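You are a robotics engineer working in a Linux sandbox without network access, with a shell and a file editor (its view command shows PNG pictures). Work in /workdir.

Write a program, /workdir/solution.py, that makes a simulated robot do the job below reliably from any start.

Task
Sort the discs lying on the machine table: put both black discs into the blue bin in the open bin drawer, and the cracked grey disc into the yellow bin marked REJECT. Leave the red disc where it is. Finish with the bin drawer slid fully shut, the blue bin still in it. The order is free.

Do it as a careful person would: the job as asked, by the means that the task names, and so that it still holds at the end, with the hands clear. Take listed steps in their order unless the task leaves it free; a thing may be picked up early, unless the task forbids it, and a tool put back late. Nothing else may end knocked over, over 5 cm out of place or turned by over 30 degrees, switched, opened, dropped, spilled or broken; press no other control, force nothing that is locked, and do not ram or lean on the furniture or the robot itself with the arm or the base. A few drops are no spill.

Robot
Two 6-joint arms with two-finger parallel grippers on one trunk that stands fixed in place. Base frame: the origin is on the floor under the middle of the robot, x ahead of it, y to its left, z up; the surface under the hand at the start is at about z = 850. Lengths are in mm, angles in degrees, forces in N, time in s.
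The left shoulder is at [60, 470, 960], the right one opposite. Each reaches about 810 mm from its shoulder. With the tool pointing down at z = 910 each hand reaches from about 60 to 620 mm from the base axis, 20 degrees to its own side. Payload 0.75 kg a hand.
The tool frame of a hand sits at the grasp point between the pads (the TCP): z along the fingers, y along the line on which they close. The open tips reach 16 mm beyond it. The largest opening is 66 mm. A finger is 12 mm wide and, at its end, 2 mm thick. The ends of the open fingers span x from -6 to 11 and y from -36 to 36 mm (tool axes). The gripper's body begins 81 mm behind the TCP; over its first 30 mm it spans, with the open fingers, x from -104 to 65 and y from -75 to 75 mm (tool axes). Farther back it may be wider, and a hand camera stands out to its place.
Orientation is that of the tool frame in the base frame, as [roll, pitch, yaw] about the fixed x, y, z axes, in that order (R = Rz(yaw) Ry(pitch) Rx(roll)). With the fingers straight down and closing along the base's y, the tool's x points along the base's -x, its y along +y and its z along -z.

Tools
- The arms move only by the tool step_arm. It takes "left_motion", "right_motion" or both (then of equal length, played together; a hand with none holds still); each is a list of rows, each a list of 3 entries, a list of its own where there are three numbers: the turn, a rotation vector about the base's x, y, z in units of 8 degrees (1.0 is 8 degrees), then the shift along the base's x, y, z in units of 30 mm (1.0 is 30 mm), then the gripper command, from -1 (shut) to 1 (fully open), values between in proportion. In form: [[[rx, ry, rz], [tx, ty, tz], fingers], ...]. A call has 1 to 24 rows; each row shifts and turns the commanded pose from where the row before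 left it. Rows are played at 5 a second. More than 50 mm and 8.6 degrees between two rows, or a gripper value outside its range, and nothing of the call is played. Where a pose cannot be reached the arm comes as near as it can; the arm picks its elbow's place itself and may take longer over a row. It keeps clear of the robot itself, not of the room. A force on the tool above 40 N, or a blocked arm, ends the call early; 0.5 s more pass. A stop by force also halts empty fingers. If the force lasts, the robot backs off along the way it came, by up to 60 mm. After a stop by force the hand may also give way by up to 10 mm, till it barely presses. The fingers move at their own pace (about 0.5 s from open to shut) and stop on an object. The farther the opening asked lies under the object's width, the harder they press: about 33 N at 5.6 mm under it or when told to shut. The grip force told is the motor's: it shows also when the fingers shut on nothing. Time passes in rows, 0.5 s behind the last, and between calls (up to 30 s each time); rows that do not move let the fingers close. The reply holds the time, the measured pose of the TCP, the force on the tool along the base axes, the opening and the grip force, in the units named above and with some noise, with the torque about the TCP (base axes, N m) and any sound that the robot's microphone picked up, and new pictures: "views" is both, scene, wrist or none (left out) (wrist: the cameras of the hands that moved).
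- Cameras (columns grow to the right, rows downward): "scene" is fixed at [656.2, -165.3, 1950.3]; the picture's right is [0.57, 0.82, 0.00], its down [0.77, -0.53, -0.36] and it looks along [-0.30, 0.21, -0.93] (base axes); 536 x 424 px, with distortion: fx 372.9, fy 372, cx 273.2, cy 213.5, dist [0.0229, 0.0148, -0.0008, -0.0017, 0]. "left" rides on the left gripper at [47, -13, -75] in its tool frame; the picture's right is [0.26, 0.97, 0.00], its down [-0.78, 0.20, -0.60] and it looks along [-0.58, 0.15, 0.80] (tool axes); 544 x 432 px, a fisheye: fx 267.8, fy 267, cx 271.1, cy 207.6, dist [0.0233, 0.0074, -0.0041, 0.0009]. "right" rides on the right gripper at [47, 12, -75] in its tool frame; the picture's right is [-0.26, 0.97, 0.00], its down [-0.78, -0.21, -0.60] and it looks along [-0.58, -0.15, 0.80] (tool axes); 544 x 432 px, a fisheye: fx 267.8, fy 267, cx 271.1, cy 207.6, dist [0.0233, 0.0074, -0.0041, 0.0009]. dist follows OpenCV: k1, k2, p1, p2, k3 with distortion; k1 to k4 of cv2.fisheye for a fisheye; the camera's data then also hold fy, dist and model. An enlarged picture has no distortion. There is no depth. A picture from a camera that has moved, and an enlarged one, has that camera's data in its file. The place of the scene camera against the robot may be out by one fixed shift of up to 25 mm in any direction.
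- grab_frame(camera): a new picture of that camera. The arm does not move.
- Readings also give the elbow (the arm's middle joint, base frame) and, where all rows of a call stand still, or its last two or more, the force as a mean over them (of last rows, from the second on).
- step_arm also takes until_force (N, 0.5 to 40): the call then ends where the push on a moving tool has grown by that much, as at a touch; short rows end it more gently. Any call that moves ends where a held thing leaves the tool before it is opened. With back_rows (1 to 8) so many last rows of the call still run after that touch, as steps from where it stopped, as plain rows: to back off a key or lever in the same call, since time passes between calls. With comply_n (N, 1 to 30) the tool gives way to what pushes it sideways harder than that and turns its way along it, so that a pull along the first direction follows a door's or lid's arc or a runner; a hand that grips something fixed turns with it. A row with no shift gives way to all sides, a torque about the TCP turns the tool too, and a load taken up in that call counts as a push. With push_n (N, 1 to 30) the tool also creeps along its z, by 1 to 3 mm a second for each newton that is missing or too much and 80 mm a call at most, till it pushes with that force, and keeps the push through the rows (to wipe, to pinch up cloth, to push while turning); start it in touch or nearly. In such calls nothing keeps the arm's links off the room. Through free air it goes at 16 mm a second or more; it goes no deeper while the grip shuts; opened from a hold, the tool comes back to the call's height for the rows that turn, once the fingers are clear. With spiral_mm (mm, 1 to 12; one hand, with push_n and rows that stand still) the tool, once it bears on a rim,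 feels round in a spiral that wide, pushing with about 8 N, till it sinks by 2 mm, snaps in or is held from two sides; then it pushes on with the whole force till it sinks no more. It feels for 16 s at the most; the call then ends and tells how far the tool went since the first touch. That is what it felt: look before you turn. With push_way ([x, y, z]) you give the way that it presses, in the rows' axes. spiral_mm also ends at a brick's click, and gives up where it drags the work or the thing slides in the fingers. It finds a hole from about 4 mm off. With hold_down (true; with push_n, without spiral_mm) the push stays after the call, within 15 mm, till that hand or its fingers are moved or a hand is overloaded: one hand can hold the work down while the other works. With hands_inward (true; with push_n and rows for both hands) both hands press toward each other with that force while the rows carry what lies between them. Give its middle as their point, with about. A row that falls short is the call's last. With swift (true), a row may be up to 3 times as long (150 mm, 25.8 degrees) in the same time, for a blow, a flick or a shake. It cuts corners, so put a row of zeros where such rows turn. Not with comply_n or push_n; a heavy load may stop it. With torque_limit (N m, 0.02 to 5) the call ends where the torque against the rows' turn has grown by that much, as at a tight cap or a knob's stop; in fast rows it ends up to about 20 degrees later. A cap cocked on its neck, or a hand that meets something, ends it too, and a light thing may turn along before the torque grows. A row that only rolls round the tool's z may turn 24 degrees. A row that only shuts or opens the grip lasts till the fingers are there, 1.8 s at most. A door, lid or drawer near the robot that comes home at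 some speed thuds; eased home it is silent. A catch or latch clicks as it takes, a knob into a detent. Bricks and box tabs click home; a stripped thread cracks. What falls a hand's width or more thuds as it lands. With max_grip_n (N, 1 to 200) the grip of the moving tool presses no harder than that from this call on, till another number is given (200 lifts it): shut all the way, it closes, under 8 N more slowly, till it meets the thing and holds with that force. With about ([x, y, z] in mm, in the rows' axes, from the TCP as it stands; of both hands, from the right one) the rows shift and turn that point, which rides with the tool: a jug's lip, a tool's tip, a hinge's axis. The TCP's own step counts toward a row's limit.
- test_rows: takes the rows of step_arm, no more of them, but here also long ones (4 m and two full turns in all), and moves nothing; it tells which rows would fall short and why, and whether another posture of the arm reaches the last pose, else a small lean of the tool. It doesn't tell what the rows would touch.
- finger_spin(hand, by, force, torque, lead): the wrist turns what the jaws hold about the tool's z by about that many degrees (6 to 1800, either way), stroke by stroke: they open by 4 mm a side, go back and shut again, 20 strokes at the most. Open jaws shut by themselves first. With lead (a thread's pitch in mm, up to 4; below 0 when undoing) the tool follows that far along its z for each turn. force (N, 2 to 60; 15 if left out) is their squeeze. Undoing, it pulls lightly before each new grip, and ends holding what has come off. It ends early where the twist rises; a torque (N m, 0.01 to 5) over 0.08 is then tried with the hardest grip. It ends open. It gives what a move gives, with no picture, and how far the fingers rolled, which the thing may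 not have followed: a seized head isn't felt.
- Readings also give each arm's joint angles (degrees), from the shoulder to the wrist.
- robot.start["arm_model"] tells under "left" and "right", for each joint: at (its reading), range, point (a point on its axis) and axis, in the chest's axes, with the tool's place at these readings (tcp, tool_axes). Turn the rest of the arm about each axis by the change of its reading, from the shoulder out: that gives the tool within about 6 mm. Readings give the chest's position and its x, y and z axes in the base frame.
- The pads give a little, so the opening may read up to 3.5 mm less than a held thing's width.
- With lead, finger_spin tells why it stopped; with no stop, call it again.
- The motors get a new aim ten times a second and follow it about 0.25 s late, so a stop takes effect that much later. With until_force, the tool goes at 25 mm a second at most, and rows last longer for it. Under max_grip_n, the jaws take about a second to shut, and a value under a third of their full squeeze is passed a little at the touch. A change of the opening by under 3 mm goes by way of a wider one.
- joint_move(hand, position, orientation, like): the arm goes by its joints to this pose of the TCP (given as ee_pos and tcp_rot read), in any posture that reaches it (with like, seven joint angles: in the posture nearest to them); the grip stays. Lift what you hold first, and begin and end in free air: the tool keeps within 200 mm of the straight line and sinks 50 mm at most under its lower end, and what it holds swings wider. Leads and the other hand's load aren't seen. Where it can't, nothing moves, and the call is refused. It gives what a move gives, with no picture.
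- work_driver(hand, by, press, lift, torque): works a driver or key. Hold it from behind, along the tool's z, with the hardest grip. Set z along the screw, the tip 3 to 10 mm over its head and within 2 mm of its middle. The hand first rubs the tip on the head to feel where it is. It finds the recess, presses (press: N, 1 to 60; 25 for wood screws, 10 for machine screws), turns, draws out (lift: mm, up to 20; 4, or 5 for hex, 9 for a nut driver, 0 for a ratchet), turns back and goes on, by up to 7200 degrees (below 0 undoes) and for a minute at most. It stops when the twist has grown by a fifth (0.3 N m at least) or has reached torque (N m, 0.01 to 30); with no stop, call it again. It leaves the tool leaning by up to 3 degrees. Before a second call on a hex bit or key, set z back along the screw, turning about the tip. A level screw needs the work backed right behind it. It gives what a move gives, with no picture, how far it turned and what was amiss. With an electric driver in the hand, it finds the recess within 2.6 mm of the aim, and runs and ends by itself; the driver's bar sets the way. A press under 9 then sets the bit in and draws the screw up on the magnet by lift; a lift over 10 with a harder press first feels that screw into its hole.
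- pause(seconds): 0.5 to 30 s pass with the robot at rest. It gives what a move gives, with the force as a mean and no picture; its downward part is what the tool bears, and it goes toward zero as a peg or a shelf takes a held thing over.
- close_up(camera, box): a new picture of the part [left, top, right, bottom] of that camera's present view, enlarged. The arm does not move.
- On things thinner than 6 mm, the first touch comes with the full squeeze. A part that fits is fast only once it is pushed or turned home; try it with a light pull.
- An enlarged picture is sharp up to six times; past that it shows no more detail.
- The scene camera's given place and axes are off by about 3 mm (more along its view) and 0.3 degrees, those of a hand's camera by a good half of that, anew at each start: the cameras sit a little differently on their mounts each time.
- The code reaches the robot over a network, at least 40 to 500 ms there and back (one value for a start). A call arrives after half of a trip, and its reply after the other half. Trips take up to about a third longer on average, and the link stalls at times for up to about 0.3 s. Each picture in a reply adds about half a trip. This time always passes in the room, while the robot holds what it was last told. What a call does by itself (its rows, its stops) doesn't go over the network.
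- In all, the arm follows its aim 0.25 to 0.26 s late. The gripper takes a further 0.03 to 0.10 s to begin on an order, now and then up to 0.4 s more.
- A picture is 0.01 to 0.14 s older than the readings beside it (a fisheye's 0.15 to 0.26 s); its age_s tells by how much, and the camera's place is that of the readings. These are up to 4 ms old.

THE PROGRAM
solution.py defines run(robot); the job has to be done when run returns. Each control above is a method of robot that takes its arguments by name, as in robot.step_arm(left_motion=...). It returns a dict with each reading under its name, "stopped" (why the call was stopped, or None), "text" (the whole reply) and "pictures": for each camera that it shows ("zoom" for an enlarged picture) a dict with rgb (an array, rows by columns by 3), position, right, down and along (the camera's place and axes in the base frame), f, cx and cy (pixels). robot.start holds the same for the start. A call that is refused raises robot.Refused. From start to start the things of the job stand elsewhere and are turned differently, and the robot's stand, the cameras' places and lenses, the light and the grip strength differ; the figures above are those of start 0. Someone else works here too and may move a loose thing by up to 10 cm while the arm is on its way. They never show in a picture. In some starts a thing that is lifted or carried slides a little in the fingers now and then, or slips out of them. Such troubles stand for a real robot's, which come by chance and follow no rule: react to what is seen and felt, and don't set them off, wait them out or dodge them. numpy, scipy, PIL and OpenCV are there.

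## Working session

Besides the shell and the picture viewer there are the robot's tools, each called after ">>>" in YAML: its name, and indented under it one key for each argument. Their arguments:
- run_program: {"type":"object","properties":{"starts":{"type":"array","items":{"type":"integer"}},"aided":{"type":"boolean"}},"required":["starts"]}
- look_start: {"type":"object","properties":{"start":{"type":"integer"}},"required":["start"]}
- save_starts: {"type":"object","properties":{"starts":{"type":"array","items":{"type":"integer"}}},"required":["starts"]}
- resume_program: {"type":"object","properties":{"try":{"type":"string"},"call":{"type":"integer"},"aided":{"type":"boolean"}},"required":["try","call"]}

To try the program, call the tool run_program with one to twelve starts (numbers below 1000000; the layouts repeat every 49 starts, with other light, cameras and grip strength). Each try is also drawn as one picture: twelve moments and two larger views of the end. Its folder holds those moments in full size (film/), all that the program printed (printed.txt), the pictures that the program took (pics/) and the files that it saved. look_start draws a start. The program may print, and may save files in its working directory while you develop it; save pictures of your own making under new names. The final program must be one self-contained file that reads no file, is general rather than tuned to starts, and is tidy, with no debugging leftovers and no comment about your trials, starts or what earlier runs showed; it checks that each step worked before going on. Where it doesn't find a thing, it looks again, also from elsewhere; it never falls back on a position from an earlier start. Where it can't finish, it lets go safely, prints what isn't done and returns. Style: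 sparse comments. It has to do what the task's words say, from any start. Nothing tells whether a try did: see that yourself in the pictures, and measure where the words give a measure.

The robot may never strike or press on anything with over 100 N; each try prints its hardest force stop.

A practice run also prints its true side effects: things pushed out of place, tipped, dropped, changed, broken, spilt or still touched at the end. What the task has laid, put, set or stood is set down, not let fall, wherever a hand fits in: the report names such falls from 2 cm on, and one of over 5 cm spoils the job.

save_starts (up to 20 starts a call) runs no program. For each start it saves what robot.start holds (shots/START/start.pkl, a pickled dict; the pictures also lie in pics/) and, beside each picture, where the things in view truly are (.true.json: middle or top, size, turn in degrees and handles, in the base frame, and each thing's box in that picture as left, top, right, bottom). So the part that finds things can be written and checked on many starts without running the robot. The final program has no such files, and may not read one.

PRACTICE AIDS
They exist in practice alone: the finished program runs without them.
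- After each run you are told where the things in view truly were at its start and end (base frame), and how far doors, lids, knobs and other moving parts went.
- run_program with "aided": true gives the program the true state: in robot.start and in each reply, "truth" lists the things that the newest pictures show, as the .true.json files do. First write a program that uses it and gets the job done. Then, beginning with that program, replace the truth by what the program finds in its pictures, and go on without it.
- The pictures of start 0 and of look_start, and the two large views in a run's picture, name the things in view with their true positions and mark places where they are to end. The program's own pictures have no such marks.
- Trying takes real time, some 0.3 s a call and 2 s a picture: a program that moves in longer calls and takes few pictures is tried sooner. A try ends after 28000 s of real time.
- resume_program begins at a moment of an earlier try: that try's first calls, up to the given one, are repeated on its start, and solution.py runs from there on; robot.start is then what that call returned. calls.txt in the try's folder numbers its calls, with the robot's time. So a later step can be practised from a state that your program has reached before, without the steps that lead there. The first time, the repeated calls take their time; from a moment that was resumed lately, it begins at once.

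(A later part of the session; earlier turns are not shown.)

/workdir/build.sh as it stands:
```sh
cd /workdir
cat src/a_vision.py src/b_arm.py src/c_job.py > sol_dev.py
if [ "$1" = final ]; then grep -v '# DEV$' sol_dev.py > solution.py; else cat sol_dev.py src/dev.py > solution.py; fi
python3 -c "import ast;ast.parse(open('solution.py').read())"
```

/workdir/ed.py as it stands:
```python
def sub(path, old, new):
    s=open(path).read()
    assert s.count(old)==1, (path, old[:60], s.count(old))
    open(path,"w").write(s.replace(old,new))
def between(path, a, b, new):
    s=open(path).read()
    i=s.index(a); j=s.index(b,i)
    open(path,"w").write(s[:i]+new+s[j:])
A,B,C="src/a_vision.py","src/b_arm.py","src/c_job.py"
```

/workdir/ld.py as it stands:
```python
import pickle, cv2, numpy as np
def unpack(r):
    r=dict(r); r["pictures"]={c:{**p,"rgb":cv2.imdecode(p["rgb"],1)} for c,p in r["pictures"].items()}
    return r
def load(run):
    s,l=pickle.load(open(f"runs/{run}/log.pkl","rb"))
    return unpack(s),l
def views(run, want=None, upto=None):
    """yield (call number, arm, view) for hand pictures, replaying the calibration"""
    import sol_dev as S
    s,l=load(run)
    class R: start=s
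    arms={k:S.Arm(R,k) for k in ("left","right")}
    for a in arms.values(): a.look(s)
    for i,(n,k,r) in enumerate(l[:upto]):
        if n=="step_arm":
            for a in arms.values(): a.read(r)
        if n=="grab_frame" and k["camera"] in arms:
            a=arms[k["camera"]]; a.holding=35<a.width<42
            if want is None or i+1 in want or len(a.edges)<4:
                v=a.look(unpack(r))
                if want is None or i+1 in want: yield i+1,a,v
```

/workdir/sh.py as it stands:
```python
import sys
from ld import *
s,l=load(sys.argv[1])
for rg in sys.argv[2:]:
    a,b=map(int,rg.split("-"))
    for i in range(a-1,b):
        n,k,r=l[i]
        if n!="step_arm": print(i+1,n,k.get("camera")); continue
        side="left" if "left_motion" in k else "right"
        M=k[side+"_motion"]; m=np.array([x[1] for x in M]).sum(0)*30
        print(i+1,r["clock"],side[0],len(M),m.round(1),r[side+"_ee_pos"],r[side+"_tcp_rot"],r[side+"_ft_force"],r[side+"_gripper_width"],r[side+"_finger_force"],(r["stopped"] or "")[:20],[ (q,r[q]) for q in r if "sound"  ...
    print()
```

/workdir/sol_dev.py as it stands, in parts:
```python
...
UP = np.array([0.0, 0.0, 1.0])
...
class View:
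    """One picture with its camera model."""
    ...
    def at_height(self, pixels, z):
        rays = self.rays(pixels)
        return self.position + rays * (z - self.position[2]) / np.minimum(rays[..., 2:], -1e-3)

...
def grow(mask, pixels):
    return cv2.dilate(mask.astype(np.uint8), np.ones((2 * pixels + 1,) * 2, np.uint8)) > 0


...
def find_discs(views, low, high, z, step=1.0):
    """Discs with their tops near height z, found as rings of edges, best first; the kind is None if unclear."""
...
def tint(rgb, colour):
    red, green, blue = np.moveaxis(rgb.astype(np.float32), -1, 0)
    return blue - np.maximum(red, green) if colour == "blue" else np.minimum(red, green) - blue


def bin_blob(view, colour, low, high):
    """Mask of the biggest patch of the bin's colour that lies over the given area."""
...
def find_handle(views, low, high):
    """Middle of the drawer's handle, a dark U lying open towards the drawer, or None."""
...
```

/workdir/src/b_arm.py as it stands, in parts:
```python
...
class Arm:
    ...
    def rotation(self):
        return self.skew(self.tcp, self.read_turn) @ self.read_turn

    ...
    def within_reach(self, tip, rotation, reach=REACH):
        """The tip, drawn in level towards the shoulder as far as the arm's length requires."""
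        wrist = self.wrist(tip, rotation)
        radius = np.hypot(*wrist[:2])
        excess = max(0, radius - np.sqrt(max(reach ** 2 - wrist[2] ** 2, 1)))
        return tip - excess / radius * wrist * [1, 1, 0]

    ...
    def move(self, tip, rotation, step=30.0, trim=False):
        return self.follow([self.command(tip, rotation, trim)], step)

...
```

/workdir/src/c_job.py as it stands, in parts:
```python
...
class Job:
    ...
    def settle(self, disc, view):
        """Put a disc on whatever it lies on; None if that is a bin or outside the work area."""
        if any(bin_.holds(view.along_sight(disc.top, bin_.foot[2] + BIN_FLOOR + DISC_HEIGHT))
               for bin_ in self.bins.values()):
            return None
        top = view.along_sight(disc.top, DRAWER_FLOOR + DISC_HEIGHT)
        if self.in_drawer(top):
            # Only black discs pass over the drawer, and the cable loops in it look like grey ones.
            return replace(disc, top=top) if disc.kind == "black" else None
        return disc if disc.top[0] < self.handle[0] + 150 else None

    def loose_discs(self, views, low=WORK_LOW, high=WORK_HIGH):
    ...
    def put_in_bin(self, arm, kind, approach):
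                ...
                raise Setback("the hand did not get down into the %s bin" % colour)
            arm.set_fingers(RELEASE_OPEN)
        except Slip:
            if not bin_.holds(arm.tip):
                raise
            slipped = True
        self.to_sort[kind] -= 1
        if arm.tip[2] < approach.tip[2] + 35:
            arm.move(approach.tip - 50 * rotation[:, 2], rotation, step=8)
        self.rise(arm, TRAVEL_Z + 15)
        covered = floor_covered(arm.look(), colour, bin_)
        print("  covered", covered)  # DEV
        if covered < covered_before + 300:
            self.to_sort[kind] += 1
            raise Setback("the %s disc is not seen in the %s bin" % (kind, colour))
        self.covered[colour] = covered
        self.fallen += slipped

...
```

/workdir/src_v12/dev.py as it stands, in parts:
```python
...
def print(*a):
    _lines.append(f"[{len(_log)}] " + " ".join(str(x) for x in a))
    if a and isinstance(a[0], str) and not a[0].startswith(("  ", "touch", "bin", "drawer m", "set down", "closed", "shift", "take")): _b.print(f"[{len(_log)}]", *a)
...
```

```bash
cd /workdir; cat > t31.py <<'E'
import sys
from ld import *
import sol_dev as S
np.set_printoptions(precision=1,suppress=True,linewidth=200)
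s,l=load(sys.argv[1]); colour=sys.argv[2]
for i,(n,k,r) in enumerate(l):
    if n=="grab_frame" and k["camera"]=="scene":
        v=S.View(unpack(r)["pictures"]["scene"])
        b=S.bin_blob(v,colour,S.WORK_LOW,S.WORK_HIGH+200)
        if b is None: continue
        t=np.clip(S.tint(v.rgb,colour),0,40)*S.grow(b,2)
        ij=np.argwhere(t>0); w=t[t>0]
        p=v.at_height((ij*w[:,None]).sum(0)[::-1]/w.sum(),910)
        print(i+1,b.sum(),p[:2],end=" | ")
print()
E
for s in 0 6 46; do python3 t31.py 023_start$s blue; done; python3 sh.py 023_start0 122-128 156-167
```

```text
15 2198 [683.3 341.1] | 21 2200 [683.3 341.1] | 34 2198 [683.3 341.1] | 39 2200 [683.3 341.1] | 48 2197 [683.4 341.1] | 70 2196 [683.4 341.1] | 74 2200 [683.3 341.1] | 76 2199 [683.3 341.1] | 78 2200 [683.3 341.1] | 92 2199 [683.3 341.1] | 105 2200 [683.3 341.1] | 111 2208 [683.4 341.1] | 116 2196 [683.5 341.2] | 121 1709 [693.2 333. ] | 129 2201 [683.4 341.1] | 147 2198 [683.4 341.1] | 151 2197 [683.3 341.1] | 153 2200 [683.3 341.1] | 155 2201 [683.3 341.1] | 169 2045 [676.1 342.3] | 182 2042 [676.2 342.3] | 188 2062 [676.1 342.1] | 193 2045 [676.3 342.3] | 198 1765 [681.6 336.7] | 207 2041 [676.2 342.2] | 226 2042 [676.2 342.3] | 230 2042 [676.2 342.2] | 232 2039 [676.1 342.3] | 234 2045 [676.1 342.3] | 248 2005 [676.2 342.4] | 254 2008 [676.2 342.4] | 284 2525 [848.  341.7] | 
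15 2337 [690.3 342.3] | 21 2335 [690.3 342.4] | 37 2338 [690.4 342.4] | 42 2341 [690.3 342.4] | 48 2337 [690.3 342.4] | 57 2336 [690.3 342.4] | 78 2340 [690.3 342.4] | 81 2338 [690.4 342.3] | 83 2339 [690.4 342.4] | 85 2336 [690.4 342.4] | 98 2337 [690.4 342.4] | 111 2341 [690.5 342.3] | 117 2347 [690.7 342.3] | 122 2183 [695.8 341.2] | 127 1498 [717.  335.7] | 132 645 [745.  329.3] | 140 2340 [690.4 342.3] | 156 2342 [690.5 342.3] | 160 2338 [690.3 342.4] | 162 2337 [690.3 342.4] | 164 2342 [690.5 342.3] | 178 2208 [686.7 343.6] | 191 2205 [686.9 343.5] | 197 2193 [687.7 343.4] | 202 2123 [689.4 342.5] | 207 1263 [721.  337.9] | 212 610 [743.2 331.3] | 220 2197 [686.6 343.5] | 262 2199 [686.7 343.5] | 266 2200 [686.6 343.6] | 268 2203 [686.6 343.5] | 270 2212 [686.9 343.4] | 283 2185 [686.8 343.7] | 289 2185 [686.8 343.7] | 320 1960 [854.8 344.2] | 
15 3687 [685.1 353.6] | 21 3682 [684.9 353.7] | 34 3684 [684.9 353.7] | 40 3688 [685.1 353.6] | 45 3684 [684.9 353.7] | 51 3690 [685.1 353.6] | 70 3687 [685.1 353.6] | 74 3681 [684.9 353.7] | 76 3685 [684.9 353.7] | 78 3686 [684.9 353.7] | 95 3684 [684.9 353.7] | 108 3706 [685.3 353.5] | 114 3688 [685.5 353.6] | 119 2683 [705.4 348.2] | 124 1043 [740.7 342.9] | 132 3683 [684.9 353.7] | 147 3683 [685.  353.7] | 150 3697 [685.2 353.7] | 152 3697 [685.1 353.6] | 154 3704 [685.3 353.5] | 168 3455 [682.  354.3] | 181 3478 [682.6 354.1] | 187 3387 [684.7 353.5] | 192 2210 [710.4 348.1] | 197 975 [739.5 342.1] | 205 3466 [682.2 354.1] | 221 3471 [682.4 354.1] | 225 3461 [682.  354.2] | 227 3456 [682.1 354.2] | 229 3475 [682.4 354. ] | 243 3398 [682.3 354.3] | 249 3397 [682.3 354.3] | 277 3167 [850.1 354.7] | 
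122 201.4 l 2 [ 9.4 -0.8 -9.6] [640.7, 340.2, 929.0] [166.3, -1.7, 85.6] [-27.6, 6.7, -5.2] 44.9 0.1  []
123 202.6 l 2 [  9.4  -0.1 -10.4] [650.3, 340.1, 918.5] [166.2, -1.7, 85.6] [-29.9, 6.9, -5.1] 44.9 0.0  []
124 203.6 l 1 [ 9.8 -0.1 -1. ] [660.2, 340.0, 917.3] [166.2, -1.7, 85.6] [-31.3, 6.3, -3.9] 44.9 0.0  []
125 205.4 l 5 [-25.3   4.6  79.9] [637.1, 342.9, 971.3] [170.0, -1.5, 85.6] [-1.6, 0.3, -8.3] 44.9 0.0  []
126 206.5 l 2 [ 1.3  2.  29.2] [640.1, 345.6, 1000.0] [166.6, -1.9, 86.1] [18.7, -4.3, 1.4] 44.9 0.1  []
127 210.3 l 15 [-307.7 -184.9  -28.6] [334.0, 160.9, 991.5] [175.9, -1.4, 145.9] [11.3, -14.1, 1.4] 64.0 0.0  []
128 211.5 l 2 [  0.   0. -40.] [330.5, 162.5, 961.7] [176.5, -0.4, 145.4] [3.1, -7.4, 5.5] 64.0 0.1  []

156 242.7 l 1 [-0.4 -0.2  0.9] [444.6, 344.1, 899.8] [165.7, -1.3, 83.8] [14.6, -5.7, -1.2] 38.7 32.5  []
157 246.7 l 16 [215.8  -1.8  13.3] [659.4, 340.4, 916.5] [166.1, -1.8, 85.2] [-31.2, 6.1, -5.2] 38.7 32.4  []
158 248.0 l 2 [ 3.3 -0.9 -9.1] [663.3, 339.8, 908.3] [166.3, -1.6, 85.6] [0.8, 0.2, 2.9] 38.7 33.0  []
159 249.3 l 3 [  2.2  -1.  -11.5] [666.7, 339.3, 902.7] [165.6, -1.4, 85.8] [6.4, -1.6, 7.2] 38.7 32.8  []
160 250.7 l 3 [  1.1  -1.  -14.6] [666.9, 339.1, 884.5] [166.5, -1.6, 85.9] [-25.3, 6.5, -0.2] 38.7 33.4  []
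161 251.9 l 2 [0. 0. 0.] [667.8, 339.2, 885.8] [166.1, -1.6, 85.9] [6.5, -0.7, 4.7] 44.8 0.0  []
162 254.1 l 7 [-15.1   3.7  50.8] [649.8, 341.1, 905.0] [170.2, -1.7, 85.4] [-1.2, 0.0, -8.8] 44.8 0.0  []
163 255.9 l 5 [-29.7   6.7  79.3] [626.8, 345.7, 997.9] [172.7, -1.3, 85.8] [15.6, -4.7, 0.4] 44.8 0.0  []
164 256.8 l 1 [-1.4  2.1 17.8] [623.6, 347.8, 1010.3] [171.5, -1.5, 86.0] [22.6, -6.2, 4.2] 44.8 0.0  []
165 258.0 l 2 [0. 0. 0.] [623.5, 348.0, 1010.6] [171.5, -1.5, 86.1] [21.6, -5.0, 3.5] 44.8 0.0  []
166 grab_frame left
167 264.6 l 24 [-387.9  345.8   64.4] [239.9, 698.8, 1098.2] [177.0, -1.1, -140.2] [8.5, 8.3, 5.6] 44.8 0.0  []
```

```bash
cd /workdir; cat > t32.py <<'E'
# hits beyond the x filter in start scene pictures
import json,pickle,glob,numpy as np, sol_dev as S
from multiprocessing import Pool
np.set_printoptions(precision=0,suppress=True,linewidth=200)
def one(d):
    st=pickle.load(open(f"{d}/start.pkl","rb"))
    v=S.View(st["pictures"]["scene"])
    h=S.find_handle([v],(350,-300),(850,600))
    if h is None: return f"{d} no handle"
    f=[x for x in S.find_discs([v],S.WORK_LOW,np.array([860,760.]),855) if x.kind and x.score>0.47 and (x.top[0]>h[0]+150 or x.top[1]>680)]
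    return f"{d} "+" ".join(f"{x.kind}{(x.top-h)[:2]} {x.score:.2f}" for x in f) if f else None
if __name__=="__main__":
    D=sorted(glob.glob("shots/*")); print(len(D))
    with Pool(2) as P:
        for o in P.imap(one,D):
            if o: print(o,flush=True)
E
timeout 550 python3 t32.py
```

```text
35
shots/10 black[ 327. -593.] 0.58
shots/11 grey[ 332. -587.] 0.63 grey[ 220. -290.] 0.47
shots/13 black[ 328. -604.] 0.64 grey[ 313. -570.] 0.54
shots/14 black[ 322. -602.] 0.67
shots/16 black[ 335. -600.] 0.65
shots/17 black[ 328. -589.] 0.52
shots/18 black[ 325. -597.] 0.56
shots/20 black[ 327. -605.] 0.65 grey[ 315. -573.] 0.47
shots/24 grey[ 311. -572.] 0.57
shots/28 black[ 325. -614.] 0.61 grey[ 314. -575.] 0.57 grey[ 335. -305.] 0.47
shots/3 black[ 319. -597.] 0.55
shots/5 black[ 327. -595.] 0.49
shots/6 grey[ 314. -573.] 0.51
shots/7 grey[ 320. -572.] 0.59
```

```bash
cd /workdir; grep -h "STOP" -B3 -A2 runs/023_start6/dev.txt runs/023_start46/dev.txt | cut -c1-220; python3 sh.py 023_start6 68-78; python3 sh.py 023_start46 137-145
```

```text
[63]   spot [grey([ 358. -408.  858.] 0.73 s0.71)]
[75]   spot [grey([ 358. -408.  858.] 0.84 s0.70)]
[75] touch miss [-1.1  0.3  2.5] tilt [-0.2 -0.5  0.6] foot [ 358.5 -408.3  852.8] lag [ -0.2   2.6 -12.4]
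[76] STOP stopped in row 1 (right hand): the force on the tool passed its limit at 40 N (the readings are from after the stop); the commanded pose is now the me
[77] closed 39.0
[78]   moved blue 0.0
--
[312]   push [-0.5  2.4  1.7] [ 4.  -4.4 -1.3] True
[313]   push [0.4 1.5 0.3] [ 4.9 -5.8 -1.7] True
[314]   push [ 0.7  1.3 -0.2] [ 6.6 -7.1 -1.5] True
[315] STOP stopped in row 1 (left hand): the force on the tool passed its limit at 40 N (the readings are from after the stop); the commanded pose is now the mea
[315]   push [-0.1 -0.5 -1. ] [0. 0. 0.] False
[325]   survey [672. 194. 886.] {'blue': Bin([827.1 332.5 862. ] 0.8 m0.93), 'yellow': Bin([ 493.2 -432.5  850. ] 178.8 m0.98)} [red([362. 211. 855.] 0.95 s0.95)]
--
[132]   moved yellow 0.0
[134]   spot [black([313. 442. 849.] 0.79 s0.30)]
[138]   spot [black([313. 441. 850.] 0.84 s0.27)]
[143] STOP stopped in row 1 (left hand): the force on the tool passed its limit at 43 N (the readings are from after the stop); the commanded pose is now the mea
[145]   spot [black([313. 441. 851.] 0.86 s0.29)]
[145] touch miss [-0.1  0.6 -4.5] tilt [-0.1 -0.3 -0.1] foot [313.4 441.  845.7] lag [-0.1  0.1 -0.2]
--
[269]   push [-7.7  1.5  2.3] [2.4 0.1 7.9] True
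[270]   push [-4.2  0.4  1.2] [ 0.9 -0.3  6.8] True
[271]   push [-3.8  0.1  0.6] [ 2.5 -0.4  6.1] True
[272] STOP stopped in row 1 (left hand): the force on the tool passed its limit at 40 N (the readings are from after the stop); the commanded pose is now the mea
[272]   push [-4.4 -4.3  0.1] [0. 0. 0.] False
[282]   survey [673. 198. 886.] {'blue': Bin([826. 335. 862.] 1.1 m0.94), 'yellow': Bin([ 452.6 -193.5  850. ] 5.8 m0.97)} [red([363. 497. 855.] 0.94 s1.06)]
68 118.1 r 1 [ 0.   0.  -2.5] [358.8, -407.5, 867.5] [179.8, -2.3, 178.6] [3.9, 1.1, 7.2] 63.9 0.0  []
69 119.1 r 1 [ 0.   0.  -2.5] [358.9, -407.6, 866.4] [179.8, -2.3, 178.5] [3.1, 1.2, 14.6] 64.0 0.1  []
70 120.2 r 1 [ 0.   0.  -2.5] [359.1, -407.7, 866.3] [179.8, -2.1, 178.5] [4.2, 1.7, 23.3] 64.0 0.0  []
71 121.2 r 1 [ 0.   0.  -2.5] [359.2, -407.7, 866.3] [179.8, -2.0, 178.4] [-1.5, 0.5, 28.9] 64.1 0.8  []
72 122.3 r 1 [ 0.   0.  -2.5] [359.6, -408.1, 866.2] [179.8, -1.8, 178.1] [-0.3, 0.1, 37.9] 64.1 0.8  []
73 123.3 r 1 [0. 0. 4.] [359.5, -408.1, 866.2] [179.8, -1.8, 178.0] [-3.6, 0.0, 25.7] 64.2 0.2  []
74 124.5 r 2 [0. 0. 0.] [359.4, -408.1, 866.3] [179.8, -1.8, 178.0] [-2.2, 0.1, 25.2] 64.2 0.2  []
75 grab_frame right
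76 126.8 r 2 [0. 0. 0.] [359.6, -409.7, 866.4] [180.0, -1.5, 178.2] [-5.5, -0.8, -2.4] 51.9 0.1 stopped in row 1 (ri []
77 128.8 r 2 [0. 0. 0.] [359.1, -412.0, 866.5] [-179.8, -1.7, 178.3] [-3.4, -0.1, 0.0] 39.0 21.0  []
78 grab_frame scene

137 202.2 l 2 [0. 0. 0.] [313.5, 442.5, 887.6] [179.1, 0.3, 177.2] [2.4, -0.2, 6.9] 64.0 0.1  []
138 grab_frame left
139 204.4 l 3 [ -0.3  -1.2 -11.8] [314.0, 442.1, 875.9] [179.1, 0.3, 177.2] [3.4, 1.7, 7.3] 64.0 0.0  []
140 205.9 l 4 [-0.8 -0.8 -9.1] [313.3, 441.5, 866.1] [179.1, 0.3, 177.2] [2.9, 0.9, 9.5] 64.0 0.0  []
141 206.8 l 1 [ 0.   0.  -2.5] [313.5, 441.6, 865.9] [179.1, 0.5, 177.2] [2.5, 1.8, 24.0] 64.0 0.1  []
142 207.7 l 1 [ 0.   0.  -2.5] [313.6, 441.7, 865.8] [179.1, 0.6, 177.2] [-0.5, 1.9, 33.0] 64.0 0.0  []
143 208.8 l 1 [ 0.   0.  -2.5] [313.3, 441.6, 866.0] [179.1, 0.5, 177.2] [-6.7, -0.3, 2.5] 64.0 0.1 stopped in row 1 (le []
144 209.9 l 2 [0. 0. 0.] [313.4, 441.5, 866.2] [179.1, 0.5, 177.3] [-6.7, 0.7, 2.0] 64.0 0.0  []
145 grab_frame left
```

```bash
cd /workdir && python3 - <<'E'
from ed import *
sub(C,'''        return disc if disc.top[0] < self.handle[0] + 150 else None
''','''        ahead, left = disc.top[:2] - self.handle[:2]
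        return disc if ahead < 150 or left > 215 else None
''')
sub(C,'''            arm.move(approach.tip - 50 * rotation[:, 2], rotation, step=8)
''','''            arm.move(arm.within_reach(approach.tip + 45 * UP, rotation), rotation, step=8)
''')
E
bash build.sh; sed -n 250,258p runs/023_start33/calls.txt | cut -c1-150
```

```text
250 321.5 s step_arm
251 322.3 s step_arm
252 325.0 s step_arm
253 326.2 s step_arm
254 327.4 s step_arm
255 332.9 s step_arm
256 333.9 s step_arm
257 334.0 s grab_frame
258 334.1 s close_up
```

>>> resume_program:
  try: "023_start33"
  call: 256

```text
start 33: the program ran to its end; ended at 549 s after 144 calls; force stops 0; side effects: none; picture: runs/024_start33/film.png
truly, at the start (base frame, mm): black disc middle [506.0, 117.0, 852.0], turned 13.0 degrees; blue bin middle [704.0, 378.0, 902.0], turned 88.0 degrees; black disc middle [399.0, 248.0, 852.0], turned 148.0 degrees; grey disc middle [341.0, -43.0, 852.0], turned 31.0 degrees; parts bin middle [481.0, -246.0, 889.0], turned -175.0 degrees; bin drawer middle [699.0, 250.0, 884.0], slid to 170.0 (shut 0.0, open 170.0); red disc middle [412.0, 365.0, 852.0], turned -90.0 degrees
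truly, at the end (base frame, mm): black disc middle [680.0, 489.0, 852.0], turned -70.0 degrees; blue bin middle [872.0, 381.0, 902.0], turned 90.0 degrees; black disc middle [889.0, 377.0, 867.0], turned 70.0 degrees; grey disc middle [475.0, -245.0, 855.0], turned 11.0 degrees; parts bin middle [481.0, -246.0, 889.0], turned -175.0 degrees; bin drawer middle [869.0, 250.0, 884.0], slid to -0.0 (shut 0.0, open 170.0)
truly, parts that move: bin drawer slides from 0 (shut) to 170 (open) mm: 170 at the start, 0 to 170 on the way, -0 at the end; top machine drawer slides from 0 (shut) to 360 (open) mm: 0 at the start, 0 to 0 on the way, 0 at the end; suction pen button slides from 0 (shut) to 3 (open) mm: -0 at the start, -0 to -0 on the way, -0 at the end; lower machine drawer slides from 0 (shut) to 360 (open) mm: 0 at the start, 0 to 0 on the way, 0 at the end; second cupboard door turns from 0 (shut) to 110 (open) degrees: 0 at the start, 0 to 0 on the way, 0 at the end; upper locking lever turns from 0 (shut) to 42 (open) degrees: -0 at the start, -0 to -0 on the way, -0 at the end; lower locking lever turns from 0 (shut) to 36 (open) degrees: 0 at the start, 0 to 0 on the way, 0 at the end
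[142] Not done: 2 black disc(s) not seen in the blue bin; 1 grey disc(s) not seen in the yellow bin
```

```bash
cd /workdir; grep -v "moved\|push" runs/024_start33/dev.txt | cut -c1-260 | head -30
```

```text
[20]   survey [544. 272. 886.] {'blue': Bin([695.7 402.3 862. ] -179.8 m0.98), 'yellow': Bin([ 476.5 -221.6  850. ] -84.8 m0.98)} [red([406. 386. 855.] 0.93 s0.82)]
[20] shift 2 [  0.09 -25.56   0.  ] [array([ 0.1, -0.1,  3.4,  1. ,  0.2]), array([-0.3, -0.2, -2.4, -1.4, -0.3])]
[26]   survey [544. 247. 886.] {'blue': Bin([695.7 376.8 862. ] -179.7 m0.98), 'yellow': Bin([ 476.6 -247.2  850. ] -84.7 m0.98)} [red([407. 360. 855.] 0.93 s0.82)]
[60]   choices []
[66]   survey [544. 247. 886.] {'blue': Bin([695.7 376.8 862. ] -179.7 m0.98), 'yellow': Bin([ 476.5 -247.2  850. ] -84.7 m0.98)} [red([407. 360. 855.] 0.93 s0.82)]
[100]   choices []
[106]   survey [544. 247. 886.] {'blue': Bin([695.7 376.8 862. ] -179.7 m0.98), 'yellow': Bin([ 476.6 -247.3  850. ] -84.7 m0.98)} [red([407. 360. 855.] 0.93 s0.82)]
[142]   survey [713. 247. 886.] {'blue': Bin([864.9 376.7 862. ] -179.9 m0.97), 'yellow': Bin([ 476.6 -247.2  850. ] -84.7 m0.98)} [red([407. 360. 855.] 0.93 s0.82), black([673. 483. 855.] 0.87 s0.29)]
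[142] Not done: 2 black disc(s) not seen in the blue bin; 1 grey disc(s) not seen in the yellow bin
```

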